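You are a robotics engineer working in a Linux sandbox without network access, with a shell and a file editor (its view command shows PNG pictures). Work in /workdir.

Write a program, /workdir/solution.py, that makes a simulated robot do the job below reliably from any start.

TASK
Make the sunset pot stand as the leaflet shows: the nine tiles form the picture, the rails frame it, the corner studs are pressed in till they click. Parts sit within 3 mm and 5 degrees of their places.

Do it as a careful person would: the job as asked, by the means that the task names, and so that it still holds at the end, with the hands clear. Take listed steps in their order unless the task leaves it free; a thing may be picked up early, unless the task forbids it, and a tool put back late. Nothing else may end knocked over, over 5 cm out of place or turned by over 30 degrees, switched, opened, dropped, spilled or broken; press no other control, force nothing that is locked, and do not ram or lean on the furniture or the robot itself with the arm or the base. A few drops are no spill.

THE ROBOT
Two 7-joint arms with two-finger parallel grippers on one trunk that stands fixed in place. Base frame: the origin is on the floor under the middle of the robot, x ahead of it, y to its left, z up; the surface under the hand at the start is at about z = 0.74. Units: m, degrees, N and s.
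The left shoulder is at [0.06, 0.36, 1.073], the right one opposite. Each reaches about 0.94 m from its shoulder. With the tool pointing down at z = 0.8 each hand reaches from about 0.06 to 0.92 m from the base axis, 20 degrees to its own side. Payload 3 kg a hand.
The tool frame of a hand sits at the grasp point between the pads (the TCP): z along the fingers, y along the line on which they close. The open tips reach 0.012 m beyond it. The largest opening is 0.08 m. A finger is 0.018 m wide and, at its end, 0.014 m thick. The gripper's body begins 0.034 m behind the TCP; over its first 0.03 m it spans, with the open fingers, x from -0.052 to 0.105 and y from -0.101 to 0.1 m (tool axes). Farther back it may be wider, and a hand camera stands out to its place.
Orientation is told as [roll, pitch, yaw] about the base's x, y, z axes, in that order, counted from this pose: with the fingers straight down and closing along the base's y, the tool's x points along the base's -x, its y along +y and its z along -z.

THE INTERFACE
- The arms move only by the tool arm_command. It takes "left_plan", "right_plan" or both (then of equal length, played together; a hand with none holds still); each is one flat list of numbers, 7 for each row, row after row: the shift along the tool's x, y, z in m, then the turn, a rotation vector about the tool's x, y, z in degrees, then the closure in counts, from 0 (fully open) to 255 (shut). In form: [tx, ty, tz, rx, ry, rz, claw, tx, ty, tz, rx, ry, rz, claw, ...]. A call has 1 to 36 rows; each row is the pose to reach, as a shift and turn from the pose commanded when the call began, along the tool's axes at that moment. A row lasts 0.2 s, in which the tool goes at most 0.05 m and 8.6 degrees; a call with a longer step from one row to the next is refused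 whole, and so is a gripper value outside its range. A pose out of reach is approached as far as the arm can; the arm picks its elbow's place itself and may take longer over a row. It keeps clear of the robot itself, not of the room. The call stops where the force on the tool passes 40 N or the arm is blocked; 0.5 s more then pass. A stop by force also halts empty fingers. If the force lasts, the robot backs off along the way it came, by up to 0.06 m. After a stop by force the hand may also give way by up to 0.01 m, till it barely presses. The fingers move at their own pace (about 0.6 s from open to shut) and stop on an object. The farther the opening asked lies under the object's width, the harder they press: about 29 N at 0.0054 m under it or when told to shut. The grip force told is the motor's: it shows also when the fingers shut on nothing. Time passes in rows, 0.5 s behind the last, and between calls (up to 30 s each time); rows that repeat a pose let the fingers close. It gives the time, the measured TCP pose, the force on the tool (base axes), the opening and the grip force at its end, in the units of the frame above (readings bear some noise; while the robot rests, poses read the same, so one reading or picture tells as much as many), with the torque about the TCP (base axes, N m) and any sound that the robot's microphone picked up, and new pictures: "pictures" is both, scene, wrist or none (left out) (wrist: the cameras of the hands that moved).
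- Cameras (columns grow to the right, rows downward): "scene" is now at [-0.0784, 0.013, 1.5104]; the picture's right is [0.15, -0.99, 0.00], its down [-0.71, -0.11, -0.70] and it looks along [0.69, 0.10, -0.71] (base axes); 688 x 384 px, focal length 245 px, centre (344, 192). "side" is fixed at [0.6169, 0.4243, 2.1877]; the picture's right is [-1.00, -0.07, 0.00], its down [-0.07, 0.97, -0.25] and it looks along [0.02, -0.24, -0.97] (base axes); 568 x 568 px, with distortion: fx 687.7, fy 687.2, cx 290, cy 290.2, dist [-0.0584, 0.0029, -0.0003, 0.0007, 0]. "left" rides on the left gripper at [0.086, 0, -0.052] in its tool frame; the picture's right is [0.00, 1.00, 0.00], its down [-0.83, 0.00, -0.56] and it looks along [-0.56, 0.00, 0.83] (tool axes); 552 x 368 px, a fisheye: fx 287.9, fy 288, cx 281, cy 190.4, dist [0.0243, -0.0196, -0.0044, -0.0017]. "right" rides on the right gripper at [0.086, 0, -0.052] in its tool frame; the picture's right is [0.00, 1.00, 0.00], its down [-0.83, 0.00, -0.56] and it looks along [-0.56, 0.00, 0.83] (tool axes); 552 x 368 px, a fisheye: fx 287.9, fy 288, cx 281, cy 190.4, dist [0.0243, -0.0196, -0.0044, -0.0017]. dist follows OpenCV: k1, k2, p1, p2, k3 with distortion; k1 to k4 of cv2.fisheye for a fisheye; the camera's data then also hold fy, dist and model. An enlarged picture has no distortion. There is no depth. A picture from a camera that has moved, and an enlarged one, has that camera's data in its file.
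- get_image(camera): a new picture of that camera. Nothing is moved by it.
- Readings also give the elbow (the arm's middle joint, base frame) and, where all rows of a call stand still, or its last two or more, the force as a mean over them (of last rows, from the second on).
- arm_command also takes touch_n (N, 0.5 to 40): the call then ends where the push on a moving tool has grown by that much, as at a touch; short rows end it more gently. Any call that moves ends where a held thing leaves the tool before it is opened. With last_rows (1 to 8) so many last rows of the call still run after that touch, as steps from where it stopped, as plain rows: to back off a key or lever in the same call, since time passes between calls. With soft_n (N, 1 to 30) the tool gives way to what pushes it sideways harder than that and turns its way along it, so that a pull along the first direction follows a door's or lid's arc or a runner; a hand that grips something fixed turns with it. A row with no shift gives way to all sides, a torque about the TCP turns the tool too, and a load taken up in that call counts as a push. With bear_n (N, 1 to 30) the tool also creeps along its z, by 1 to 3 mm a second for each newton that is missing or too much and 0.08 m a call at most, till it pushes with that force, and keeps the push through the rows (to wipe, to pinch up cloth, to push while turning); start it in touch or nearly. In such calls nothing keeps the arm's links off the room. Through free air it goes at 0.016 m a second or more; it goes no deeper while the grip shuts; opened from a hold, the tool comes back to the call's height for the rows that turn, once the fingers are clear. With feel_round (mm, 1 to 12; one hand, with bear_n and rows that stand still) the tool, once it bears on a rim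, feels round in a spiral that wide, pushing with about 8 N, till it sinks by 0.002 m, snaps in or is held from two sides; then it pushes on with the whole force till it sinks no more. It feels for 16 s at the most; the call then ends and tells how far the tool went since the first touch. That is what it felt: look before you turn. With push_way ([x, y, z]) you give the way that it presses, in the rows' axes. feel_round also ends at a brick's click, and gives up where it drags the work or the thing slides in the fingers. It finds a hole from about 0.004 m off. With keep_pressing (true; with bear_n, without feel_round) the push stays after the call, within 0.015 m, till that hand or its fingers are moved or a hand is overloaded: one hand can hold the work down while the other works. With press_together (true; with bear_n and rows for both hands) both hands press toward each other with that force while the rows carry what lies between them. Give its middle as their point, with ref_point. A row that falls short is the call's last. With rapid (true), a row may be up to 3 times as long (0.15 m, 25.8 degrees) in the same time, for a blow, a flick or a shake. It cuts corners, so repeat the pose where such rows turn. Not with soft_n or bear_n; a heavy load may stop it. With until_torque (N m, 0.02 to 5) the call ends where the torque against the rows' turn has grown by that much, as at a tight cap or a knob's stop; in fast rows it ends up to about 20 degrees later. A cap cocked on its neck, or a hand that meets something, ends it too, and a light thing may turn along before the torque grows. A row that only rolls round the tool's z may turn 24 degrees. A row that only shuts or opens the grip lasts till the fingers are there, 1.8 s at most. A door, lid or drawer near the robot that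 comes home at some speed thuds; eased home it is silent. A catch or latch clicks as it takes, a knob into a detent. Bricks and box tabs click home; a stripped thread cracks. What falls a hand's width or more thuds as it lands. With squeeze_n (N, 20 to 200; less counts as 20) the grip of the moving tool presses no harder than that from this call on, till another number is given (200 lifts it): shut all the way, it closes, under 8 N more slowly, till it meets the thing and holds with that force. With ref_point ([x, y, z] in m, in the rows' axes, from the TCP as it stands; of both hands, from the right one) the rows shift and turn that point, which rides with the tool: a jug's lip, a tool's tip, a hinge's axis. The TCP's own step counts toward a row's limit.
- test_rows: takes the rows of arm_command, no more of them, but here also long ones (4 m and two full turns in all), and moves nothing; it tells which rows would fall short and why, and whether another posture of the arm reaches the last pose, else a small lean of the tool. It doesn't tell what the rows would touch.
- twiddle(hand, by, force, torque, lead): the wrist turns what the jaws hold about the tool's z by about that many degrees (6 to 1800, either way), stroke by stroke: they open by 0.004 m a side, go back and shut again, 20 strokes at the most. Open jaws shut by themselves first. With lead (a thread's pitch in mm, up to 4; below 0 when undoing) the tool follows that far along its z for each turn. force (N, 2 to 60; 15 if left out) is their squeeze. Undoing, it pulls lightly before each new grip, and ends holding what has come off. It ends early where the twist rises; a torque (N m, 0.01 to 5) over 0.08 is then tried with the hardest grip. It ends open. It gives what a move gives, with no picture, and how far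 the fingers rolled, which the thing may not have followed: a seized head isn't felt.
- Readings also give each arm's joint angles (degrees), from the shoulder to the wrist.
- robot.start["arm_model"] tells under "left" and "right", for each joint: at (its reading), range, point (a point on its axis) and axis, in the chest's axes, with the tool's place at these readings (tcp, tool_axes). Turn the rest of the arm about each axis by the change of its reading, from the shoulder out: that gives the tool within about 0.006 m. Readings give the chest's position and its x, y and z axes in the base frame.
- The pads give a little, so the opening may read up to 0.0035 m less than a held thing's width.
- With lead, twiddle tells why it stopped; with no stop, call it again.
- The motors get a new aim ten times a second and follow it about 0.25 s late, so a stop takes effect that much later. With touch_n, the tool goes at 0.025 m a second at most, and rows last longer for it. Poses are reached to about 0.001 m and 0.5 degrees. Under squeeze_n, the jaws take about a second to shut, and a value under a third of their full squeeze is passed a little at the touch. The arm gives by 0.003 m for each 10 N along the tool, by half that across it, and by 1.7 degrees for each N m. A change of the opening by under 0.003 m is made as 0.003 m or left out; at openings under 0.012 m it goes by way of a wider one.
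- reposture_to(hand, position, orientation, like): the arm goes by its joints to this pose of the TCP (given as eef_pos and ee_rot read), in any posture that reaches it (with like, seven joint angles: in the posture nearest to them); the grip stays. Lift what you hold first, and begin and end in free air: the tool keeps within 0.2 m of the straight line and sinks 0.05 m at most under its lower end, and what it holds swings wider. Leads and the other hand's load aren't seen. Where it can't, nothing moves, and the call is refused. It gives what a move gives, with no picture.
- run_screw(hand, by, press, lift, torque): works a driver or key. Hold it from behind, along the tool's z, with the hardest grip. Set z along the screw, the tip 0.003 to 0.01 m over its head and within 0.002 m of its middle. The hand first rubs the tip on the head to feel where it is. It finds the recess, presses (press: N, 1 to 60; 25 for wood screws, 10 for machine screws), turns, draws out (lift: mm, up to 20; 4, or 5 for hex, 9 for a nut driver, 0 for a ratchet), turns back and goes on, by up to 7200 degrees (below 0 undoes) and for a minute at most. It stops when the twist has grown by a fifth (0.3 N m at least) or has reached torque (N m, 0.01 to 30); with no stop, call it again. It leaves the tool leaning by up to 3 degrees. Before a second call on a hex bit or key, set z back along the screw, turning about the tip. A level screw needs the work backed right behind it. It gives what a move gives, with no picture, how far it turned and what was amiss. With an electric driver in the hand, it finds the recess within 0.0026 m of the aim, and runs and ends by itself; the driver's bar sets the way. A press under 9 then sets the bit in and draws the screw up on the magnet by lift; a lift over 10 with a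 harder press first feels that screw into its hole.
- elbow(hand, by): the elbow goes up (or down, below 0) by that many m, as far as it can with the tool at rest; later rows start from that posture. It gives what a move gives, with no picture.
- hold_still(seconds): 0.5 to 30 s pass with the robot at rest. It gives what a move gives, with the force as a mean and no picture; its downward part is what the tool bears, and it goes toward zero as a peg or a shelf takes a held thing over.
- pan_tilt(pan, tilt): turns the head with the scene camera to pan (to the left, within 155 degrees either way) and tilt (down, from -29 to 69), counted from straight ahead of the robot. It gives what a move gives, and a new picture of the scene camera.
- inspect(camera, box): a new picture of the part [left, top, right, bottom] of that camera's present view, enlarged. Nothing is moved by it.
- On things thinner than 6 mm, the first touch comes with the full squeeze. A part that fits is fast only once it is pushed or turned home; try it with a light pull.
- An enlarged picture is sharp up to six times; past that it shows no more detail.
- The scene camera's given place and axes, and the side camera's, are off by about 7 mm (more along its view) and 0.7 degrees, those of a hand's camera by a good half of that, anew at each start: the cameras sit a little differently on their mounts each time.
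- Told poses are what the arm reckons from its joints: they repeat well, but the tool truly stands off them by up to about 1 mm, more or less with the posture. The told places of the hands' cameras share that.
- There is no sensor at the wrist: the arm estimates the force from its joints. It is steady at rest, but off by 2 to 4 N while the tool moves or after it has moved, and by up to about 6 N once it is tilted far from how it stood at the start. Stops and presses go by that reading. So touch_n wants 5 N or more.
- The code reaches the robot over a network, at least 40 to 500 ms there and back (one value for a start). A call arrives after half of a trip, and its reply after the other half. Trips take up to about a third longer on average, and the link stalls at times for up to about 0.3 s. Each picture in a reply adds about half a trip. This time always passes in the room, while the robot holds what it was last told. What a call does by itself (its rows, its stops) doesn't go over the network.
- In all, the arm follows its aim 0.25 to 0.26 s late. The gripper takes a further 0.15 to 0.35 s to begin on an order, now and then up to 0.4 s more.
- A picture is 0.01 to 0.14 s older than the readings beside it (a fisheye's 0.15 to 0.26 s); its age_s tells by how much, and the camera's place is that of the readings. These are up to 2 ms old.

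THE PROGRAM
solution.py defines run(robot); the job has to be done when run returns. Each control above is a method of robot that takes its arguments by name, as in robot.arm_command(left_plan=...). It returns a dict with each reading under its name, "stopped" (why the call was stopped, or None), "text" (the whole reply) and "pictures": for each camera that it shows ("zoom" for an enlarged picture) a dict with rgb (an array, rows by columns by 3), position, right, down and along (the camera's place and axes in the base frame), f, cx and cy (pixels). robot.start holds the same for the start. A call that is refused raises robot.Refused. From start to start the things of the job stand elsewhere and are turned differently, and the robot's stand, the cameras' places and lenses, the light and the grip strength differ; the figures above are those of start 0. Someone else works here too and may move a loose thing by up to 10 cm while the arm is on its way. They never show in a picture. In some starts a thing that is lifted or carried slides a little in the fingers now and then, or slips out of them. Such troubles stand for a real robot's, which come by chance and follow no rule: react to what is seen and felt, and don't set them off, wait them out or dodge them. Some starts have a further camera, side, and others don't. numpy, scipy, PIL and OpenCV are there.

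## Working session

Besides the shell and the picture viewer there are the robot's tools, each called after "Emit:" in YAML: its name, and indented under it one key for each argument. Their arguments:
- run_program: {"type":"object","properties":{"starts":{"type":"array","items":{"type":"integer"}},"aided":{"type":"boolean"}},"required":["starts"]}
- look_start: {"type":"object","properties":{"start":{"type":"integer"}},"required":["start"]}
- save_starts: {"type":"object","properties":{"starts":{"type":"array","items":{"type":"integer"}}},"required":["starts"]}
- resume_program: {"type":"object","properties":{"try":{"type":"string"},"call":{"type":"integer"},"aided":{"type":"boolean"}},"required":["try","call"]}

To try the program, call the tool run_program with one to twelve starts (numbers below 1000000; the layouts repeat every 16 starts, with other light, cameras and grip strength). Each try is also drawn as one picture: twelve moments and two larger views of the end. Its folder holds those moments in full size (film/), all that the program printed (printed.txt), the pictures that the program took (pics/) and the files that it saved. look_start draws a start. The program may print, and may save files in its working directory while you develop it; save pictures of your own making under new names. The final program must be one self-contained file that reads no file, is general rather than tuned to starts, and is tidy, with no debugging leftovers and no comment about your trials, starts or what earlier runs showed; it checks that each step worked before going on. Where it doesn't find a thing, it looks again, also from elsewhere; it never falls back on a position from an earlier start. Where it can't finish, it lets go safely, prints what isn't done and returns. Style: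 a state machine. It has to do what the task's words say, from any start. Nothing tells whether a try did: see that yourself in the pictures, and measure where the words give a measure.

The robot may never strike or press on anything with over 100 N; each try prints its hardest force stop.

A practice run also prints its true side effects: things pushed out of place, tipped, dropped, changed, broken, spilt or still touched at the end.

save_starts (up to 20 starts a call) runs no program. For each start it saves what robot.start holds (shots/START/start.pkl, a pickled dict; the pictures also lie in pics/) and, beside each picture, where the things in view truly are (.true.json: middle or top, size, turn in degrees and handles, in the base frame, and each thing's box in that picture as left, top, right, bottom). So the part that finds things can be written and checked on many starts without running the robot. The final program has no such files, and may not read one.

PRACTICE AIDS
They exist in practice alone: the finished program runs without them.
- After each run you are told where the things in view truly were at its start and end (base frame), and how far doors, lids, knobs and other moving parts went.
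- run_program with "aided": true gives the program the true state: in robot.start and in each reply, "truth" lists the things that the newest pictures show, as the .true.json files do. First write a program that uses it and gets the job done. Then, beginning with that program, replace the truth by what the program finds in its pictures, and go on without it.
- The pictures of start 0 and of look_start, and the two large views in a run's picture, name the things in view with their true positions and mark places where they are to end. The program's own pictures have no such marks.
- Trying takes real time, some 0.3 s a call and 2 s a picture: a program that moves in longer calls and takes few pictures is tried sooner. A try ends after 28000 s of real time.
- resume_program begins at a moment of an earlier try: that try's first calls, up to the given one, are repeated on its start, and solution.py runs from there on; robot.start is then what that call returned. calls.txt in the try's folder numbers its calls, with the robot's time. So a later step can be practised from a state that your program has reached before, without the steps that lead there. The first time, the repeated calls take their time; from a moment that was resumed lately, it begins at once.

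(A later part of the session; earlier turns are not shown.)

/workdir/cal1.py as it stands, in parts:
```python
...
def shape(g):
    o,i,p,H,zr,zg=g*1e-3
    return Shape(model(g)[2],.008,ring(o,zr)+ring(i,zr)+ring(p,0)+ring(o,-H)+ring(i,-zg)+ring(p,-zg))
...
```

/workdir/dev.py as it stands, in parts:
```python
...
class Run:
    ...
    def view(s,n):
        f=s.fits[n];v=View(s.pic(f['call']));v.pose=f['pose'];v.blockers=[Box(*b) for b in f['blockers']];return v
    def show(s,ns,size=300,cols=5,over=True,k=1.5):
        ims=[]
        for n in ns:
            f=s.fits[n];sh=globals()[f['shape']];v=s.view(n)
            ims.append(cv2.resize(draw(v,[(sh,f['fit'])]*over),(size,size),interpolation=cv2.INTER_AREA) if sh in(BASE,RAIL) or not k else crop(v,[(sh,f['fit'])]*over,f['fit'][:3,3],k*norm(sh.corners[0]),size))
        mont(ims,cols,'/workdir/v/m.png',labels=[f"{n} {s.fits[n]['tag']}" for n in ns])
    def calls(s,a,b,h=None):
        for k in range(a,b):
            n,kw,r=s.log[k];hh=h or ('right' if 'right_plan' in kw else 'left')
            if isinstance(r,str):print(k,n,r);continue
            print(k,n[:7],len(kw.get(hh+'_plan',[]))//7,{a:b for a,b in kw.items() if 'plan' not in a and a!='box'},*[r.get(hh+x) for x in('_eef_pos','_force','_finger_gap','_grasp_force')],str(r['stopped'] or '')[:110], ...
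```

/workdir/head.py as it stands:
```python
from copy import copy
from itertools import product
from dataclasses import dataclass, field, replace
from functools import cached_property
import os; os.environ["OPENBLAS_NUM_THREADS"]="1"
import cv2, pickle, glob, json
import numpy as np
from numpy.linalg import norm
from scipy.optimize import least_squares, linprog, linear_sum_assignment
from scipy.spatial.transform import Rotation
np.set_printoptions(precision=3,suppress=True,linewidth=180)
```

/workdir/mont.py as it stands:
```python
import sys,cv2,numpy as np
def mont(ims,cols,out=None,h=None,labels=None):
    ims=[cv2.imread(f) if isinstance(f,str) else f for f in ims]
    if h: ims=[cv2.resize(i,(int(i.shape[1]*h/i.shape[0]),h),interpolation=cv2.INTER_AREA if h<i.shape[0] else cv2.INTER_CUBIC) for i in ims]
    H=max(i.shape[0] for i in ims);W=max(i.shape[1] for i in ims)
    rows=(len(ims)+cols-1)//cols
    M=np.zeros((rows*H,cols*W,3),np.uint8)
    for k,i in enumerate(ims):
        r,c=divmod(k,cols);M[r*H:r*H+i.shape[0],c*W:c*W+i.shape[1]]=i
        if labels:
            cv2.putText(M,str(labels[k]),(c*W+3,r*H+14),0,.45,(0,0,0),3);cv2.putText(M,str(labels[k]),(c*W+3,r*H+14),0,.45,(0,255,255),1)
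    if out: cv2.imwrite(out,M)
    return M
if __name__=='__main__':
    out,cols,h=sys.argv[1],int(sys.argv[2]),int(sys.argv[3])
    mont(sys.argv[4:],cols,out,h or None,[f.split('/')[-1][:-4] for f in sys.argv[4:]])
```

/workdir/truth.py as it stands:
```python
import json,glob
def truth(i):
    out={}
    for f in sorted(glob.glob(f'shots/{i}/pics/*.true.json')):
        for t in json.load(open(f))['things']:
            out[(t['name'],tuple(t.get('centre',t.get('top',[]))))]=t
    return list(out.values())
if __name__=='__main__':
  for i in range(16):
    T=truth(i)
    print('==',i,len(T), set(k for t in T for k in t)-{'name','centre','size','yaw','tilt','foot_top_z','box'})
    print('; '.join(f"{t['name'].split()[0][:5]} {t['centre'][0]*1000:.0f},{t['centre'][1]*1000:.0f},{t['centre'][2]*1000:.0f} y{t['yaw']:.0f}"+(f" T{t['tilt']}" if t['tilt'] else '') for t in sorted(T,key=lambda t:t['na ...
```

```bash
cd /workdir && cat src/10_geometry* src/20_fitting* dev.py devtail.py build.py ed.py
```

```text
# --------------------------------------------------------------------------
# Rigid poses (4 x 4 matrices) and boxes
# --------------------------------------------------------------------------

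def rigid(shift=(0, 0, 0), turn=(0, 0, 0)):
    """The pose with this origin, turned by a rotation vector in degrees."""
    pose = np.eye(4)
    pose[:3, :3] = cv2.Rodrigues(np.radians(np.asarray(turn, float)))[0]
    pose[:3, 3] = shift
    return pose


def level(x, y, z, yaw=0.0):
    return rigid((x, y, z), (0, 0, yaw))


def from_axes(origin, x, y, z):
    u, _, vt = np.linalg.svd(np.array([x, y, z], float).T)
    pose = rigid(origin)
    pose[:3, :3] = u @ vt
    return pose


def inverse(pose):
    out = np.eye(4)
    out[:3, :3] = pose[:3, :3].T
    out[:3, 3] = -pose[:3, :3].T @ pose[:3, 3]
    return out


def to_world(pose, points):
    return np.asarray(points, float) @ pose[:3, :3].T + pose[:3, 3]


def to_local(pose, points):
    return (np.asarray(points, float) - pose[:3, 3]) @ pose[:3, :3]


def shifted(pose, shift):
    out = pose.copy()
    out[:3, 3] += shift
    return out


def raised(pose, height):
    return shifted(pose, (0, 0, height))


def nudged(pose, shift, turn):
    """The pose shifted, and turned about its own origin, in world axes."""
    out = shifted(pose, shift)
    out[:3, :3] = rigid(turn=turn)[:3, :3] @ pose[:3, :3]
    return out


def turn_of(pose):
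    return Rotation.from_matrix(pose[:3, :3]).as_rotvec(degrees=True)


def yaw_of(pose):
    return np.degrees(np.arctan2(pose[1, 0], pose[0, 0]))


def tilt_of(pose):
    return np.degrees(np.arccos(np.clip(pose[2, 2], -1, 1)))


def wrap(angle, period=360.0):
    return (angle + period / 2) % period - period / 2


def unit(vector):
    return vector / (norm(vector, axis=-1, keepdims=True) + 1e-12)


def apart(a, b):
    """Distance and angle between two poses."""
    return norm(a[:3, 3] - b[:3, 3]), norm(turn_of(inverse(a) @ b))


def slide(a, b):
    """The level motion that takes the pose a over the pose b."""
    return level(*b[:2, 3], 0, yaw_of(b)) @ inverse(level(*a[:2, 3], 0, yaw_of(a)))


def between(a, b, share):
    pose = a @ rigid(turn=share * turn_of(inverse(a) @ b))
    pose[:3, 3] = a[:3, 3] + share * (b[:3, 3] - a[:3, 3])
    return pose


class Box:
    def __init__(self, pose, half):
        self.pose, self.half = pose, np.asarray(half, float)

    @staticmethod
    def spanning(x, y, z):
        low, high = np.sort([x, y, z]).T
        return Box(rigid((low + high) / 2), (high - low) / 2)

    def at(self, pose):
        return Box(pose @ self.pose, self.half)

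    def grown(self, by):
        return Box(self.pose, self.half + by)

    def corners(self):
        return to_world(self.pose, np.array(list(product((-1, 1), repeat=3))) * self.half)

    def edges(self):
        corners = self.corners()
        return [(corners[i], corners[i | bit]) for i in range(8) for bit in (1, 2, 4) if not i & bit]

    def surface(self, spacing):
        """Points spread over the faces."""
        ticks = [np.linspace(-1, 1, int(np.ceil(2 * h / spacing)) + 1) for h in self.half]
        grid = np.array(list(product(*ticks)))
        return to_world(self.pose, grid[abs(grid).max(1) == 1] * self.half)

    def distance(self, points):
        """Signed distance of points from the box."""
        out = abs(to_local(self.pose, points)) - self.half
        return norm(np.maximum(out, 0), axis=-1) + np.minimum(out.max(-1), 0)

    def hides(self, eye, points):
        """Which of the points lie in or behind the box, seen from the eye."""
        start = to_local(self.pose, eye)
        ray = to_local(self.pose, points) - start + 1e-12
        a, b = (-self.half - start) / ray, (self.half - start) / ray
        enter, leave = np.minimum(a, b).max(-1), np.maximum(a, b).min(-1)
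        return (enter < leave) & (enter < 1) & (leave > 0)


def hidden(boxes, eye, points):
    out = np.zeros(len(points), bool)
    for box in boxes:
        out |= box.hides(eye, points)
    return out


def clearance(boxes, points):
    return min((box.distance(points).min() for box in boxes), default=1.0)


def separation(first, second):
    """A lower bound on the gap between two lists of boxes; below 0 where they overlap."""
    if not first or not second:
        return 1.0
    a, b = (np.array([box.pose for box in boxes]) for boxes in (first, second))
    half_a, half_b = (np.array([box.half for box in boxes])[..., None] for boxes in (first, second))
    i, j = np.indices((len(a), len(b))).reshape(2, -1)
    back = a[i, :3, :3].swapaxes(1, 2)
    turn, shift = back @ b[j, :3, :3], back @ (b[j, :3, 3:] - a[i, :3, 3:])

    def widest_gap(axes, pairs):
        gaps = abs(axes @ shift[pairs]) - abs(axes) @ half_a[i[pairs]] - abs(axes @ turn[pairs]) @ half_b[j[pairs]]
        return np.where(norm(axes, axis=2) > 0.5, gaps[..., 0], -1).max(1)

    own = np.broadcast_to(np.eye(3), turn.shape)
    gap = widest_gap(np.hstack([own, turn.swapaxes(1, 2)]), slice(None))
    close = gap < 0.008
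    if close.any():
        skew = unit(np.cross(own[close, :, None], turn.swapaxes(1, 2)[close, None]).reshape(-1, 9, 3))
        gap[close] = np.maximum(gap[close], widest_gap(skew, close))
    return gap.min()


# --------------------------------------------------------------------------
# Fitting known shapes to the edges in enlarged pictures
# --------------------------------------------------------------------------

class Shape:
    """A solid made of boxes, with sample points along its edges."""

    def __init__(self, boxes, spacing, radii=None, edges=None):
        """The edges are the given sharp ones, or else those of the boxes, rounded by the radii."""
        self.boxes = boxes
        self.corners = np.vstack([box.corners() for box in boxes])
        if edges:
            edges = [(a, b, np.zeros((2, 3))) for a, b in edges]
        else:
            edges = [(a, b, radius * np.diag(np.sign(a - box.pose[:3, 3]))[np.isclose(a, b)])
                     for box, radius in zip(boxes, radii or [0] * len(boxes)) for a, b in box.edges()]
        samples = []
        for a, b, bevel in edges:
            count = max(1, round(norm(b - a) / spacing))
            samples += [(a + (k + 0.5) / count * (b - a), unit(b - a), bevel) for k in range(count)]
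        self.points, self.directions, self.bevels = map(np.array, zip(*samples))

    def outline(self, pose, view):
        """Where the sample points appear in a view, and which of them show no edge there."""
        sight = to_local(pose, view.eye) - self.points
        facing = (self.bevels @ sight[..., None])[..., 0]
        crease = (facing > 0).all(1)
        bulge = unit(np.where(crease[:, None], 1.0, abs(facing[:, ::-1])))
        points = to_world(pose, self.points + ((bulge - 1)[..., None] * self.bevels).sum(1))
        soft = crease & (norm(self.bevels[:, 0], axis=1) * view.f > 4.5 * norm(sight, axis=1))
        core = [box.grown(-0.0004) for box in self.at(pose)]
        return points, soft | hidden(core, view.eye, to_world(pose, self.points))

    def at(self, pose):
        return [box.at(pose) for box in self.boxes]

    @cached_property
    def skin(self):
        return np.vstack([box.surface(0.007) for box in self.boxes])


def told_pose(picture):
    return from_axes(*(picture[key] for key in ("position", "right", "down", "along")))


class View:
    """A picture without distortion, its camera's pose, and what blocks its sight."""

    def __init__(self, picture, mount=np.eye(4), blockers=()):
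        self.rgb = picture["rgb"]
        self.image = cv2.GaussianBlur(self.rgb.astype(np.float32), (0, 0), 0.7)
        self.told = told_pose(picture)
        self.pose = self.told @ mount
        self.f = picture["f"]
        self.centre = np.array([picture["cx"], picture["cy"]]) - 0.5
        self.size = np.array(self.rgb.shape[1::-1])
        self.blockers = list(blockers)

    @property
    def eye(self):
        return self.pose[:3, 3]

    def within(self, frame):
        """The same view, told in the axes of this frame."""
        view, back = copy(self), inverse(frame)
        view.pose, view.blockers = back @ self.pose, [box.at(back) for box in self.blockers]
        return view

    def project(self, points):
        local = to_local(self.pose, points)
        return local[..., :2] / np.maximum(local[..., 2:], 1e-4) * self.f + self.centre

    def on_level(self, pixels, z):
        """Where the rays through these pixels meet the height z."""
        flat = (np.asarray(pixels, float) - self.centre) / self.f
        rays = np.concatenate([flat, np.ones_like(flat[..., :1])], -1) @ self.pose[:3, :3].T
        return self.eye + rays * (z - self.eye[2]) / rays[..., 2:]

    def holds(self, pixels, margin=4):
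        return ((pixels > margin) & (pixels < self.size - 1 - margin)).all(-1)

    def sample(self, pixels, image=None):
        pixels = np.asarray(pixels, np.float32)
        return cv2.remap(self.image if image is None else image, pixels[..., 0], pixels[..., 1],
                         cv2.INTER_LINEAR, borderMode=cv2.BORDER_REPLICATE)


def freedom(xy=0.0, yaw=0.0, z=0.0, tilt=0.0):
    """How far a pose may be off (m, degrees): one row of shift and turn per direction."""
    rows = np.diag([xy, xy, z, tilt, tilt, yaw])
    return rows[rows.any(1)]


class EdgeScan:
    """The contrast across the visible edges of a shape in one view, by pixel offset."""
    STEP = 0.5

    def __init__(self, view, shape, pose, free, others, reach=None):
        points, behind = shape.outline(pose, view)
        seen = view.holds(view.project(points)) & ~behind & ~hidden([*others, *view.blockers], view.eye, points)
        self.seen = seen
        self.count = seen.sum()
        if not self.count:
            return
        points = points[seen]
        self.pixels = view.project(points)
        along = unit(view.project(points + 1e-4 * shape.directions[seen] @ pose[:3, :3].T) - self.pixels)
        across = self.across = along[:, ::-1] * (1, -1)
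        moves = free[:, None, :3] + np.cross(np.radians(free[:, None, 3:]), points - pose[:3, 3])
        self.slope = ((view.project(points + 0.01 * moves) - self.pixels) * across).sum(-1).T / 0.01
        reach = reach or min(np.ceil(3 * norm(self.slope, axis=1).max()) + 3, 150)
        offsets = np.arange(-reach - self.STEP, reach + 1.5 * self.STEP, self.STEP)
        line = self.pixels[:, None] + offsets[:, None] * across[:, None]
        strips = [view.sample(line + k * along[:, None]) for k in (-2.4, -1.2, 0, 1.2, 2.4)]
        colour = np.mean(strips, 0)
        self.offsets = offsets[1:-1]
        self.contrast = norm(colour[:, 2:] - colour[:, :-2], axis=2)
        self.askew = norm(strips[-1] + strips[-2] - strips[0] - strips[1], axis=2)[:, 1:-1] / 7.2
        low = np.roll(self.contrast, 1, 1), np.roll(self.contrast, -1, 1)
        crest = (self.contrast >= low[0]) & (self.contrast > low[1])
        crest[:, [0, -1]] = False
        strength = np.maximum(self.contrast - 1.5 * self.askew - 1.0, 0)
        self.merit = crest * strength / (strength + 8)
        bend = np.minimum(low[0] - 2 * self.contrast + low[1], -1e-6)
        self.crests = self.offsets + 0.5 * self.STEP * (low[0] - low[1]) / bend

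    def nearest(self, width):
        """Offset and merit of the best crest near each sample."""
        best = (self.merit * np.exp(-0.5 * (self.offsets / width) ** 2)).argmax(1)
        rows = np.arange(self.count)
        return np.clip(self.crests[rows, best], -99, 99), self.merit[rows, best]

    def support(self, steps, width):
        """The summed merit that the edges would meet after each of these steps."""
        spread = width / self.STEP
        field = np.zeros_like(self.merit)
        for k in range(-int(2 * spread), int(2 * spread) + 1):
            np.maximum(field, np.roll(self.merit, k, 1) * np.float32(np.exp(-0.5 * (k / spread) ** 2)), out=field)
        field[:, [0, -1]] = 0
        index = np.rint((steps @ self.slope.T - self.offsets[0]) / self.STEP).astype(int)
        return field[np.arange(self.count), np.clip(index, 0, len(self.offsets) - 1)].sum(1)


@dataclass
class Fit:
    pose: np.ndarray
    share: float = 0.0   # of the visible edge samples, those that lie on an edge of the picture
    merit: float = 0.0   # the same, weighted by the edges' contrast
    count: int = 0       # visible edge samples


def scan_views(views, *arguments):
    return [scan for scan in (EdgeScan(view, *arguments) for view in views) if scan.count]


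def search_step(scans, size):
    """The step within the freedom that lays most edges on contrast, by a narrowing random search."""
    random = np.random.default_rng(0)
    steps = np.vstack([np.zeros(size), random.normal(size=(2500, size))])
    scale = np.maximum(np.sqrt(np.mean(np.vstack([scan.slope for scan in scans]) ** 2, 0)), 1e-6)
    width = np.clip(0.25 * scale.max(), 1.5, 6)
    for width in np.geomspace(width, 0.8, 6):
        score = sum(scan.support(steps, width) for scan in scans) * (1 - 0.008 * (steps ** 2).sum(1))
        best = steps[np.argsort(-score)[:30]]
        jitter = random.normal(size=(900, size)) * np.minimum(0.6 * width / scale, 0.5)
        steps = np.vstack([best, np.repeat(best, 30, 0) + jitter])
    return best[0]


def fit_shape(views, shape, pose, free, others=(), search=True):
    """The pose near the given one at which the shape's edges meet those in the views."""
    gone = np.zeros(len(free))
    for width in [None] * search + [2.0, 1.5, 1.0, 1.0]:
        scans = scan_views(views, shape, pose, free, others, width and 2 * width + 1)
        if sum(scan.count for scan in scans) < 10:
            return Fit(pose)
        if width is None:
            step = search_step(scans, len(free))
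        else:
            offset, merit = np.hstack([scan.nearest(width) for scan in scans])
            slope = np.vstack([scan.slope for scan in scans])
            step = np.zeros(len(free))
            for _ in range(4):
                weight = 2 * merit / (1 + ((offset - slope @ step) / (0.6 * width)) ** 2)
                step = np.linalg.solve(slope.T * weight @ slope + np.eye(len(free)), slope.T * weight @ offset - gone)
        gone += step
        pose = nudged(pose, *np.split(step @ free, 2))
    met = abs(offset - slope @ step) < 1.0
    return Fit(pose, np.mean(met & (merit > 0.2)), np.mean(met * merit), len(met))
import glob as _g
exec(open('/workdir/head.py').read())
for _f in sorted(_g.glob('/workdir/src/[1-9]*.py')): exec(compile(open(_f).read(),_f,'exec'))
from mont import mont
from truth import truth
def draw(v,items,k=1,im=None):
    if im is None: im=cv2.resize(v.rgb[...,::-1],None,fx=k,fy=k,interpolation=cv2.INTER_CUBIC)
    for it in items:
        sh,pose=it[:2];col=it[2] if len(it)>2 else (255,0,255)
        P,hid=sh.outline(pose,v);P=P[~hid]
        for u in v.project(P):
            if abs(u).max()<5000: cv2.circle(im,tuple(((u+.5)*k*8-4).astype(int)),6,col,-1,cv2.LINE_AA,3)
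    return im
def crop(v,items,P,r,size=200):
    u=v.project(np.array(P));h=r*v.f/to_local(v.pose,P)[2];k=size/2/h
    M=np.array([[k,0,size/2-k*u[0]],[0,k,size/2-k*u[1]]]);im=cv2.warpAffine(v.rgb[...,::-1],M,(size,size),flags=cv2.INTER_CUBIC)
    for it in items:
        sh,pose=it[:2];col=it[2] if len(it)>2 else (255,0,255)
        Q,hid=sh.outline(pose,v);Q=Q[~hid]
        for w in v.project(Q)@M[:,:2].T+M[:,2]:
            if abs(w).max()<5000: cv2.circle(im,tuple((w*8).astype(int)),5,col,-1,cv2.LINE_AA,3)
    return im
RESUME=STOP=None
exec(open('/workdir/devtail.py').read())
import sys as _s;_D.out=_s.stdout
np.set_printoptions(precision=3,suppress=True,linewidth=180)
class Run:
    def __init__(s,pat):
        s.D=sorted(glob.glob(f'/workdir/runs/{pat}'))[-1];s.__dict__.update(pickle.load(open(s.D+'/rec.pkl','rb')))
        F=sorted(f for f in glob.glob(s.D+'/pics/*.png') if not f.split('/')[-1].startswith('000'));F.sort(key=lambda f:int(f.split('/')[-1].split('_')[0]))
        idx=[k for k,l in enumerate(s.log) if isinstance(l[2],dict) and l[2]['pictures']]
        s.file=dict(zip(idx,F[-len(idx):] if len(F)>=len(idx) else F));s.npics=(len(idx),len(F))
    def pic(s,k): return dict(list(s.log[k][2]['pictures'].values())[0],rgb=cv2.imread(s.file[k])[...,::-1].copy())
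    def view(s,n):
        f=s.fits[n];v=View(s.pic(f['call']));v.pose=f['pose'];v.blockers=[Box(*b) for b in f['blockers']];return v
    def show(s,ns,size=300,cols=5,over=True,k=1.5):
        ims=[]
        for n in ns:
            f=s.fits[n];sh=globals()[f['shape']];v=s.view(n)
            ims.append(cv2.resize(draw(v,[(sh,f['fit'])]*over),(size,size),interpolation=cv2.INTER_AREA) if sh in(BASE,RAIL) or not k else crop(v,[(sh,f['fit'])]*over,f['fit'][:3,3],k*norm(sh.corners[0]),size))
        mont(ims,cols,'/workdir/v/m.png',labels=[f"{n} {s.fits[n]['tag']}" for n in ns])
    def calls(s,a,b,h=None):
        for k in range(a,b):
            n,kw,r=s.log[k];hh=h or ('right' if 'right_plan' in kw else 'left')
            if isinstance(r,str):print(k,n,r);continue
            print(k,n[:7],len(kw.get(hh+'_plan',[]))//7,{a:b for a,b in kw.items() if 'plan' not in a and a!='box'},*[r.get(hh+x) for x in('_eef_pos','_force','_finger_gap','_grasp_force')],str(r['stopped'] or '')[:110],r.get('sound',''))

# ======================= DEV HARNESS (not in the final program)
import pickle, time as _time, base64, zlib, traceback, os
np.set_printoptions(precision=2,suppress=True,linewidth=200)
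class _D: out=None; log=[]; fits=[]; t0=_time.time(); n0=0; npic=0; state=''; dump=True
def DEBUG(*a):
    print('   ',*[round(float(x),4) if isinstance(x,(float,np.floating)) else x for x in a],file=_D.out,flush=True)
def DEBUG_FIT(tag,view,shape,prior,fit):
    if not tag.startswith('check') or fit.share<.7 or apart(fit.pose,prior)[0]>.0012 or apart(fit.pose,prior)[1]>1.5: DEBUG(tag,f'#{len(_D.fits)}','d',(fit.pose[:3,3]-prior[:3,3])*1e3,'r',turn_of(fit.pose@inverse(prior)),f'share {fit.share:.2f} merit {fit.merit:.2f} n {fit.count}')
    _D.fits.append(dict(tag=tag,call=len(_D.log)-1,pose=view.pose,f=view.f,centre=view.centre,shape=[k for k,v in dict(BASE=BASE,TILE=TILE,RAIL=RAIL,STUD=STUD).items() if v is shape][0],prior=prior,fit=fit.pose,share=fit.share,blockers=[(b.pose,b.half) for b in view.blockers]))
_K=[TILES,RAILS,STUDS]
def _freeze(j):
    b=j.bench;P=lambda p:(_K.index(p.kind),p.pose,p.face)
    return dict(mounts=[j.head.mount]+[a.camera.mount for a in j.arms],home=j.home,table=(b.table.pose,b.table.half),board=b.board,base=b.base,wall=(b.leaflet.wall.pose,b.leaflet.wall.half),
      pic=np.uint8(np.vstack([np.hstack(b.leaflet.faces[3*r:3*r+3]) for r in range(3)])),loose=[P(p) for p in b.loose],built={PLACES.index(k):P(p) for k,p in b.built.items()})
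def _bench(s):
    P=lambda t:Part(_K[t[0]],t[1],t[2])
    b=Bench(Box(*s['table']),s['board'],Leaflet(Box(*s['wall']),np.float32(s['pic'])),s['base']);b.loose=[P(t) for t in s['loose']];b.built={PLACES[k]:P(t) for k,t in s['built'].items()}
    return b
def DEBUG_STATE(j,state):
    n=state.__name__;e=j.errand;x=''
    if n=='sight': x=f"{e.manner} {e.arm.name} {e.part.kind.name} {e.part.face} at {e.part.middle*1000} tilt {tilt_of(e.part.pose):.0f} lean {norm(lean_of(e.part.pose@e.grasp.tool)):.0f} depth {e.grasp.depth} open {e.opening:.3f} cost {e.cost:.1f} -> {e.place or e.goal[:3,3]*1000}"
    print(f"[{len(_D.log)+_D.n0}] t={j.link.readings['time']:.0f} real={_time.time()-_D.t0:.0f} {n} {x}",file=_D.out,flush=True)
    if j.bench and _D.dump:
        _D.states[len(_D.log)+_D.n0]=dict(_freeze(j),state=n) if n=='choose' or len(_D.log)+_D.n0 not in _D.states else _D.states[len(_D.log)+_D.n0]
    if STOP and eval(STOP): raise KeyboardInterrupt
class _Rec:
    def __init__(s,r): s.r=r;s.start=r.start;s.Refused=r.Refused
    def __getattr__(s,name):
        def f(**kw):
            try: r=getattr(s.r,name)(**kw)
            except s.Refused as e: _D.log.append((name,kw,str(e)));raise
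            _D.log.append((name,kw,dict(r,pictures={k:{a:b for a,b in p.items() if a!='rgb'} for k,p in r.get('pictures',{}).items()})))
            if r.get('stopped') or r.get('heard'): DEBUG('!',len(_D.log)+_D.n0,str(r.get('stopped'))[:90],r.get('heard'))
            return r
        return f
def run(robot):
    _D.out=open('out.txt','w');_D.states={};_D.log=[];_D.fits=[];_D.t0=_time.time()
    import builtins,sys
    globals()['print']=lambda *a,**k:(builtins.print(*a,**k),None if 'file' in k else builtins.print('>>>',*a,file=_D.out))
    try:
        j=Job(_Rec(robot))
        if RESUME:
            _D.n0,s=pickle.loads(zlib.decompress(base64.b64decode(RESUME)))
            j.head.mount,j.arms[0].camera.mount,j.arms[1].camera.mount=s['mounts'];j.home=s['home'];j.bench=_bench(s);j.planner=Planner(j.bench,j.arms);j.prepare=j.choose
            for a in j.arms:a.opening=a.gap
        if 'EXPERIMENT' in globals(): EXPERIMENT(j)
        else: j.run()
    except KeyboardInterrupt: pass
    except Exception: traceback.print_exc(file=_D.out);raise
    finally:
        pickle.dump(dict(start={k:v for k,v in robot.start.items() if k!='pictures'},log=_D.log,fits=_D.fits,states=_D.states,resume=RESUME),open('rec.pkl','wb'));_D.out.close()
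"""build.py [final] [resume RUN CALL] [stop EXPR] [exp FILE]"""
import sys,glob,re,pickle,zlib,base64
a=sys.argv[1:]
s=''.join(open(f).read() for f in sorted(glob.glob('/workdir/src/[0-9]*.py')))
if 'final' in a: s=''.join(l for l in s.splitlines(True) if not l.lstrip().startswith('DEBUG'))
else:
    R=None
    if 'resume' in a:
        i=a.index('resume');n=int(a[i+2]);st=pickle.load(open(glob.glob(f'/workdir/runs/{a[i+1]}')[0]+'/rec.pkl','rb'))['states'][n];print(st['state'])
        R=base64.b64encode(zlib.compress(pickle.dumps((n,st)))).decode()
    s+=open('/workdir/devtail.py').read()+f"RESUME={R!r}\nSTOP={a[a.index('stop')+1] if 'stop' in a else None!r}\n"
    if 'exp' in a: s+=open(a[a.index('exp')+1]).read()
compile(s,'solution.py','exec');open('/workdir/solution.py','w').write(s);print(s.count('\n'),'lines')
import glob
def sub(n,*pairs):
    p=glob.glob(f'/workdir/src/{n}*.py')[0] if isinstance(n,int) else n;s=open(p).read()
    for a,b in zip(pairs[::2],pairs[1::2]):
        assert s.count(a)==1,(s.count(a),a[:70]);s=s.replace(a,b)
    open(p,'w').write(s)
def span(n,start,end,new):
    p=glob.glob(f'/workdir/src/{n}*.py')[0];s=open(p).read();assert s.count(start)==1,(s.count(start),start)
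    a=s.index(start);b=s.index(end,a+1) if end else len(s);open(p,'w').write(s[:a]+new+s[b:])
```

```bash
cd /workdir && wc runs/011_*/out.txt && grep -n '>>>\|!' runs/011_start0/out.txt | cut -c1-200 | head -40
```

```text
  346  4210 22222 runs/011_start0/out.txt
  395  5061 27237 runs/011_start2/out.txt
  348  4411 23894 runs/011_start20/out.txt
  358  4517 24495 runs/011_start23/out.txt
 1447 18199 97848 total
181:>>> In the step pick: the fingers missed the rail.
189:    ! 339 stopped in row 10 (right hand): the force on the tool changed by as much as was asked; the None
198:    ! 349 stopped in row 9 (right hand): the force on the tool changed by as much as was asked; the  None
207:    ! 361 stopped in row 8 (left hand): the force on the tool changed by as much as was asked; the c None
255:>>> In the step fit_in: the base is not where it was.
270:>>> In the step fit_in: the base is not where it was.
285:>>> In the step fit_in: the base is not where it was.
300:>>> In the step fit_in: the base is not where it was.
315:>>> In the step fit_in: the base is not where it was.
330:>>> In the step fit_in: the base is not where it was.
345:>>> In the step fit_in: the base is not where it was.
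```

```bash
cd /workdir && sed -n '172,275p' runs/011_start0/out.txt | cut -c1-170
```

```text
    drop 0.0028
    off [ 0.03  0.05 -0.27] [ 0.06 -0.02  0.1 ] [-0.9, 1.9, -0.4]
[318] t=532 real=521 check_stand 
    base #102 d [-0.29 -0.32 -0.12] r [ 0.    0.   -0.06] share 0.90 merit 0.67 n 229
    check the left rail #107 d [-1.38 -1.26  4.26] r [-2.85  1.22  0.01] share 0.82 merit 0.63 n 187
[320] t=534 real=523 choose 
[320] t=534 real=523 sight carry left rail None at [683.71 135.9  771.78] tilt 3 lean 3 depth 0.004 open 0.030 cost 1.6 -> the left rail
    sight #108 d [0.05 0.99 0.5 ] r [-1.22 -0.1   0.16] share 0.91 merit 0.70 n 187
[323] t=543 real=529 pick 
>>> In the step pick: the fingers missed the rail.
[326] t=549 real=532 recover 
[328] t=551 real=534 survey 
    base #109 d [ 0.36 -0.44 -0.57] r [ 0.    0.   -0.03] share 0.81 merit 0.60 n 501
[333] t=555 real=549 choose 
[333] t=555 real=549 sight drag right rail None at [684.74 140.07 771.21] tilt 26 lean 20 depth 0 open 0.000 cost 0.7 -> the left rail
    sight #119 d [ 1.26 -2.36 -3.38] r [ 0.41  0.88 -0.15] share 0.93 merit 0.81 n 122
[336] t=572 real=558 drag 
    ! 339 stopped in row 10 (right hand): the force on the tool changed by as much as was asked; the None
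    press [0.6895, 0.1366, 0.7905] [-0.6, 1.8, 6.3] None
[341] t=583 real=568 check_part 
    laid #120 d [-0.   -0.63 -1.2 ] r [-2.76 -1.16 -0.95] share 0.96 merit 0.75 n 119
    base #121 d [ 0.36 -1.02  0.55] r [ 0.    0.   -0.03] share 0.99 merit 0.80 n 77
[344] t=584 real=570 choose 
[344] t=584 real=570 sight drag right rail None at [685.49 136.11 765.76] tilt 3 lean 20 depth 0 open 0.000 cost 0.7 -> the left rail
    sight #122 d [ 0.1  -0.12  0.32] r [-0.44 -0.07 -0.07] share 0.95 merit 0.74 n 121
[346] t=586 real=572 drag 
    ! 349 stopped in row 9 (right hand): the force on the tool changed by as much as was asked; the  None
    press [0.6893, 0.1387, 0.7904] [-2.2, 0.5, 5.9] None
[351] t=596 real=582 check_part 
    laid #123 d [ 0.41  0.44 -1.69] r [-2.24 -0.74 -0.62] share 0.95 merit 0.71 n 121
    base #124 d [ 0.16 -0.1   0.15] r [ 0.    0.   -0.03] share 0.99 merit 0.81 n 75
[354] t=598 real=584 choose 
[354] t=598 real=584 sight drag left rail None at [686.32 136.15 765.81] tilt 2 lean 0 depth 0 open 0.039 cost 0.6 -> the left rail
    sight #125 d [-0.91 -1.04 -0.85] r [1.13 0.21 1.2 ] share 0.92 merit 0.72 n 122
[358] t=609 real=591 drag 
    ! 361 stopped in row 8 (left hand): the force on the tool changed by as much as was asked; the c None
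    press [0.6863, 0.1346, 0.7881] [-2.3, -1.2, 5.1] None
[363] t=618 real=600 check_part 
    laid #126 d [-1.77  1.29 -0.34] r [-1.67 -0.31  0.42] share 1.00 merit 0.78 n 123
    base #127 d [-0.72  1.7  -0.1 ] r [0.   0.   0.12] share 0.96 merit 0.76 n 316
[366] t=620 real=603 choose 
[366] t=620 real=603 sight carry right rail None at [ 595.13 -210.33  757.5 ] tilt 0 lean 0 depth 0.004 open 0.030 cost 1.6 -> the near rail
    sight #128 d [-0.77 -1.24 -0.37] r [ 0.38  0.03 -0.2 ] share 0.92 merit 0.77 n 134
[369] t=628 real=608 pick 
    load #129 d [-0.21 -0.04 -0.02] r [-0.01  0.2  -0.45] share 0.88 merit 0.71 n 104
[374] t=636 real=615 fit_in 
    load #130 d [ 0.1   0.02 -0.1 ] r [-0.01  0.01  0.1 ] share 0.86 merit 0.72 n 104
    base #131 d [-0.13 -0.51 -0.04] r [ 0.    0.   -0.07] share 0.77 merit 0.62 n 31
    drop 0.0032
    off [ 0.26  0.16 -0.29] [-0.01  0.02 -0.16] [-0.3, 0.5, -0.4]
[388] t=654 real=633 check_stand 
    base #132 d [-0.02 -0.96  0.27] r [ 0.    0.   -0.15] share 0.74 merit 0.53 n 153
[390] t=656 real=635 choose 
[390] t=656 real=635 sight carry right rail None at [ 795.62 -213.63  757.5 ] tilt 0 lean 0 depth 0.004 open 0.030 cost 1.6 -> the right rail
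    sight #139 d [-0.53 -1.19 -0.31] r [ 0.04 -0.15  0.02] share 0.96 merit 0.72 n 133
[392] t=660 real=638 pick 
    load #140 d [ 0.3  -0.06 -0.39] r [ 0.2  -0.09 -0.18] share 0.89 merit 0.74 n 104
[397] t=668 real=644 fit_in 
    load #141 d [-0.14 -0.03 -0.01] r [ 0.07 -0.03 -0.03] share 0.93 merit 0.73 n 104
    base #142 d [-0.03  0.32  0.01] r [0.   0.   0.13] share 1.00 merit 0.79 n 20
    drop 0.0032
    off [-0.06  0.44 -0.38] [0.04 0.08 0.21] [0.3, 0.6, 1.0]
[416] t=692 real=668 check_stand 
    base #143 d [-0.42 -0.05 -0.04] r [ 0.    0.   -0.06] share 0.96 merit 0.72 n 140
    check the right rail #149 d [-0.1   1.26  0.  ] r [0.  0.  0.1] share 0.85 merit 0.62 n 134
[418] t=693 real=669 choose 
[418] t=693 real=670 sight carry right rail None at [ 773.38 -134.72  757.5 ] tilt 0 lean 0 depth 0.013 open 0.030 cost 3.1 -> [ 723.42 -106.55  757.5 ]
    sight #150 d [-0.29 -0.81 -0.42] r [ 0.41 -0.01  0.11] share 0.96 merit 0.75 n 133
[420] t=697 real=673 pick 
    load #151 d [ 0.84 -0.02  0.05] r [0.07 0.21 0.19] share 0.89 merit 0.71 n 91
[425] t=704 real=679 set_down 
    load #152 d [ 0.01  0.02 -0.03] r [ 0.05  0.07 -0.05] share 0.91 merit 0.75 n 95
[431] t=713 real=689 check_part 
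    laid #153 d [ 0.1  -0.22  0.17] r [ 0.11 -0.04  0.09] share 0.96 merit 0.75 n 133
[433] t=715 real=691 choose 
[433] t=715 real=691 sight carry left rail None at [ 723.77 -106.62  757.36] tilt 0 lean 0 depth 0.004 open 0.030 cost 3.0 -> the far rail
    sight #154 d [-0.16  1.23 -0.74] r [-0.15  0.43  0.19] share 1.00 merit 0.86 n 112
[437] t=726 real=698 pick 
    load #155 d [-0.86  0.01 -0.38] r [0.03 0.31 0.14] share 0.99 merit 0.87 n 79
[443] t=734 real=705 fit_in 
    load #156 d [-1.05 -0.02  0.28] r [-0.01  0.07 -0.05] share 1.00 merit 0.85 n 80
    base #157 d [0. 0. 0.] r [0. 0. 0.] share 0.00 merit 0.00 n 0
    base #158 d [0. 0. 0.] r [0. 0. 0.] share 0.00 merit 0.00 n 0
>>> In the step fit_in: the base is not where it was.
[445] t=738 real=710 recover 
[446] t=740 real=711 set_down 
    load #159 d [ 0.37 -0.04 -0.27] r [ 0.02  0.08 -0.08] share 0.98 merit 0.86 n 82
[452] t=750 real=722 check_part 
    laid #160 d [ 1.31 -0.04 -0.61] r [-0.15  0.57  0.05] share 1.00 merit 0.85 n 111
[454] t=752 real=723 choose 
[454] t=752 real=723 sight carry left rail None at [ 703.22 -106.43  756.78] tilt 0 lean 0 depth 0.004 open 0.030 cost 2.0 -> the far rail
    sight #161 d [-0.47  0.28  0.11] r [ 0.01 -0.09  0.02] share 0.92 merit 0.79 n 128
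[456] t=754 real=725 pick 
    load #162 d [ 0.5  -0.05 -0.1 ] r [ 0.01 -0.04  0.04] share 0.95 merit 0.82 n 92
[462] t=762 real=731 fit_in 
    load #163 d [-0.59  0.01  0.25] r [ 0.01  0.01 -0.05] share 0.94 merit 0.74 n 94
    base #164 d [0. 0. 0.] r [0. 0. 0.] share 0.00 merit 0.00 n 0
    base #165 d [0. 0. 0.] r [0. 0. 0.] share 0.00 merit 0.00 n 0
>>> In the step fit_in: the base is not where it was.
[464] t=766 real=735 recover 
[465] t=768 real=737 set_down 
    load #166 d [ 0.58 -0.01 -0.26] r [ 0.   -0.   -0.08] share 0.95 merit 0.81 n 92
[471] t=778 real=747 check_part 
    laid #167 d [ 0.28 -0.09 -0.17] r [ 0.03  0.18 -0.01] share 0.92 merit 0.79 n 128
```

```bash
cd /workdir && sed -n '160,174p' runs/011_start0/out.txt | cut -c1-170; python3 -c "
from dev import *
r=Run('011_start0')
r.show([100,101,107,108,119,120,126,131,156,157],size=330,cols=5)
"
```

```text
    check the near tile #93 d [0.71 0.75 1.68] r [-4.44 -2.38  1.23] share 0.88 merit 0.77 n 139
[292] t=488 real=485 choose 
[292] t=488 real=485 sight drag right tile 7 at [633.12  50.85 770.02] tilt 5 lean 20 depth 0 open 0.000 cost 0.7 -> the near tile
    sight #97 d [ 0.16 -2.02 -0.84] r [ 4.63  2.92 -1.29] share 0.74 merit 0.52 n 146
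[296] t=500 real=492 choose 
[296] t=500 real=492 sight carry right rail None at [ 795.71 -265.59  757.5 ] tilt 0 lean 0 depth 0.004 open 0.030 cost 1.8 -> the left rail
    sight #98 d [-0.45 -1.36 -0.49] r [-0.07  0.2   0.04] share 0.96 merit 0.76 n 135
[298] t=504 real=495 pick 
    load #99 d [ 0.4 -0.1  0.4] r [-0.06 -0.    0.1 ] share 0.98 merit 0.81 n 83
[303] t=511 real=501 fit_in 
    load #100 d [ 0.08 -0.02 -0.27] r [ 0.   -0.02 -0.02] share 0.88 merit 0.67 n 105
    base #101 d [ 0.52 -1.04  0.3 ] r [ 0.    0.   -0.05] share 0.69 merit 0.47 n 99
    drop 0.0028
    off [ 0.03  0.05 -0.27] [ 0.06 -0.02  0.1 ] [-0.9, 1.9, -0.4]
[318] t=532 real=521 check_stand 
```

View /workdir/v/m.png

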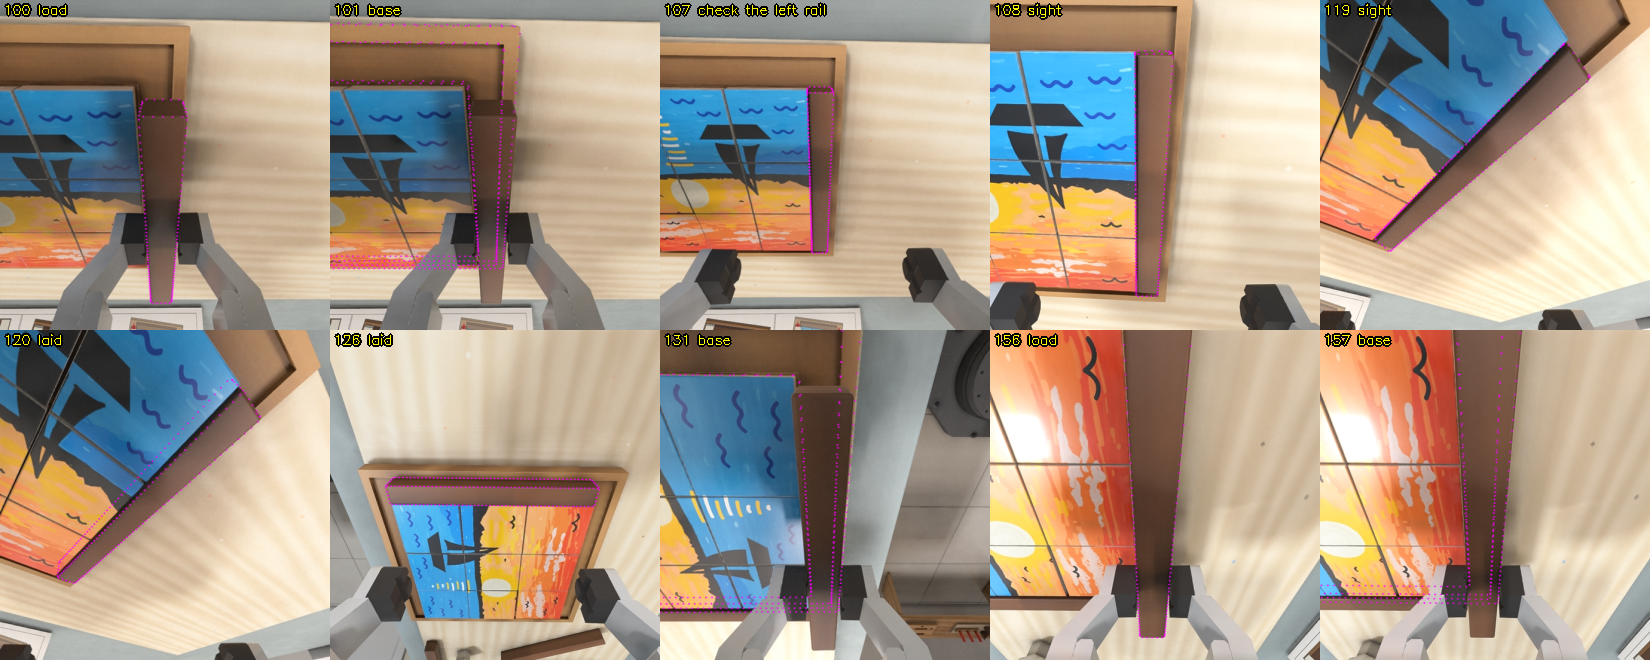

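```bash
cd /workdir && python3 -c "
from dev import *
r=Run('011_start0')
ims=[r.view(n).rgb[...,::-1] for n in (107,108,109,119,120,123)]
mont([cv2.resize(i,(int(520*i.shape[1]/i.shape[0]),520))[:,:520] if i.shape[1]==i.shape[0] else cv2.resize(i[:,100:484],(520,520)) for i in ims],3,'v/m.png')
r.calls(305,328)
"
```

```text
305 arm_com 2 {} [0.666, 0.1401, 0.8028] [-1.6, -0.1, -1.7] 0.0151 18.5  
306 arm_com 11 {'touch_n': 7} [0.6657, 0.1369, 0.7899] [-0.8, 0.5, -1.1] 0.0151 18.7  
307 arm_com 2 {} [0.6661, 0.1375, 0.7903] [-1.7, -0.6, -1.8] 0.0151 18.4  
308 arm_com 2 {} [0.666, 0.1377, 0.7903] [-1.8, 0.2, -1.3] 0.0151 18.3  
309 arm_com 2 {} [0.6654, 0.1376, 0.7893] [-0.5, 0.8, -1.3] 0.0151 18.8  
310 arm_com 2 {} [0.6652, 0.1378, 0.7905] [-1.2, 0.6, -1.3] 0.0151 19.0  
311 arm_com 2 {} [0.6665, 0.1375, 0.79] [-0.8, 0.6, -1.1] 0.0151 18.1  
312 arm_com 2 {} [0.666, 0.1371, 0.7904] [-0.4, 0.8, -1.2] 0.0151 18.2  
313 arm_com 5 {} [0.6654, 0.1373, 0.7864] [-1.3, 0.7, -0.3] 0.0151 18.5  
314 arm_com 2 {} [0.6657, 0.1376, 0.7867] [-0.9, 1.3, -0.2] 0.0151 18.6  
315 arm_com 2 {} [0.6658, 0.1375, 0.7867] [-0.9, 1.9, -0.4] 0.0151 18.4  
316 arm_com 2 {} [0.6657, 0.1373, 0.7877] [-1.2, 1.6, -0.7] 0.0231 0.0  
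317 arm_com 4 {} [0.6657, 0.1374, 0.8069] [-0.9, 1.1, -0.1] 0.0231 0.1  
318 arm_com 4 {} [0.6656, 0.1377, 0.864] [0.2, 0.5, -0.3] 0.08 0.0  
319 inspect 0 {'camera': 'right'} None None None None  
320 arm_com 20 {} [0.42, -0.4805, 0.9996] [-0.7, 0.9, -0.4] 0.08 0.1  
321 arm_com 15 {} [0.6834, 0.1364, 0.8528] [0.3, -0.6, -0.1] 0.08 0.0  
322 inspect 0 {'camera': 'left'} None None None None  
323 arm_com 4 {} [0.6847, 0.1383, 0.8146] [2.0, -0.1, -0.2] 0.0304 0.1  
324 arm_com 9 {'touch_n': 7} [0.6839, 0.138, 0.7881] [1.9, 0.1, -1.2] 0.0304 0.1  
325 arm_com 2 {} [0.6839, 0.1379, 0.7885] [0.5, -0.8, -0.2] 0.0087 0.1  
326 arm_com 2 {} [0.6839, 0.1379, 0.7884] [-0.2, -0.2, -1.4] 0.0166 0.1  
327 arm_com 3 {} [0.6834, 0.1375, 0.8282] [-0.4, 1.5, -1.7] 0.0166 0.0  
```

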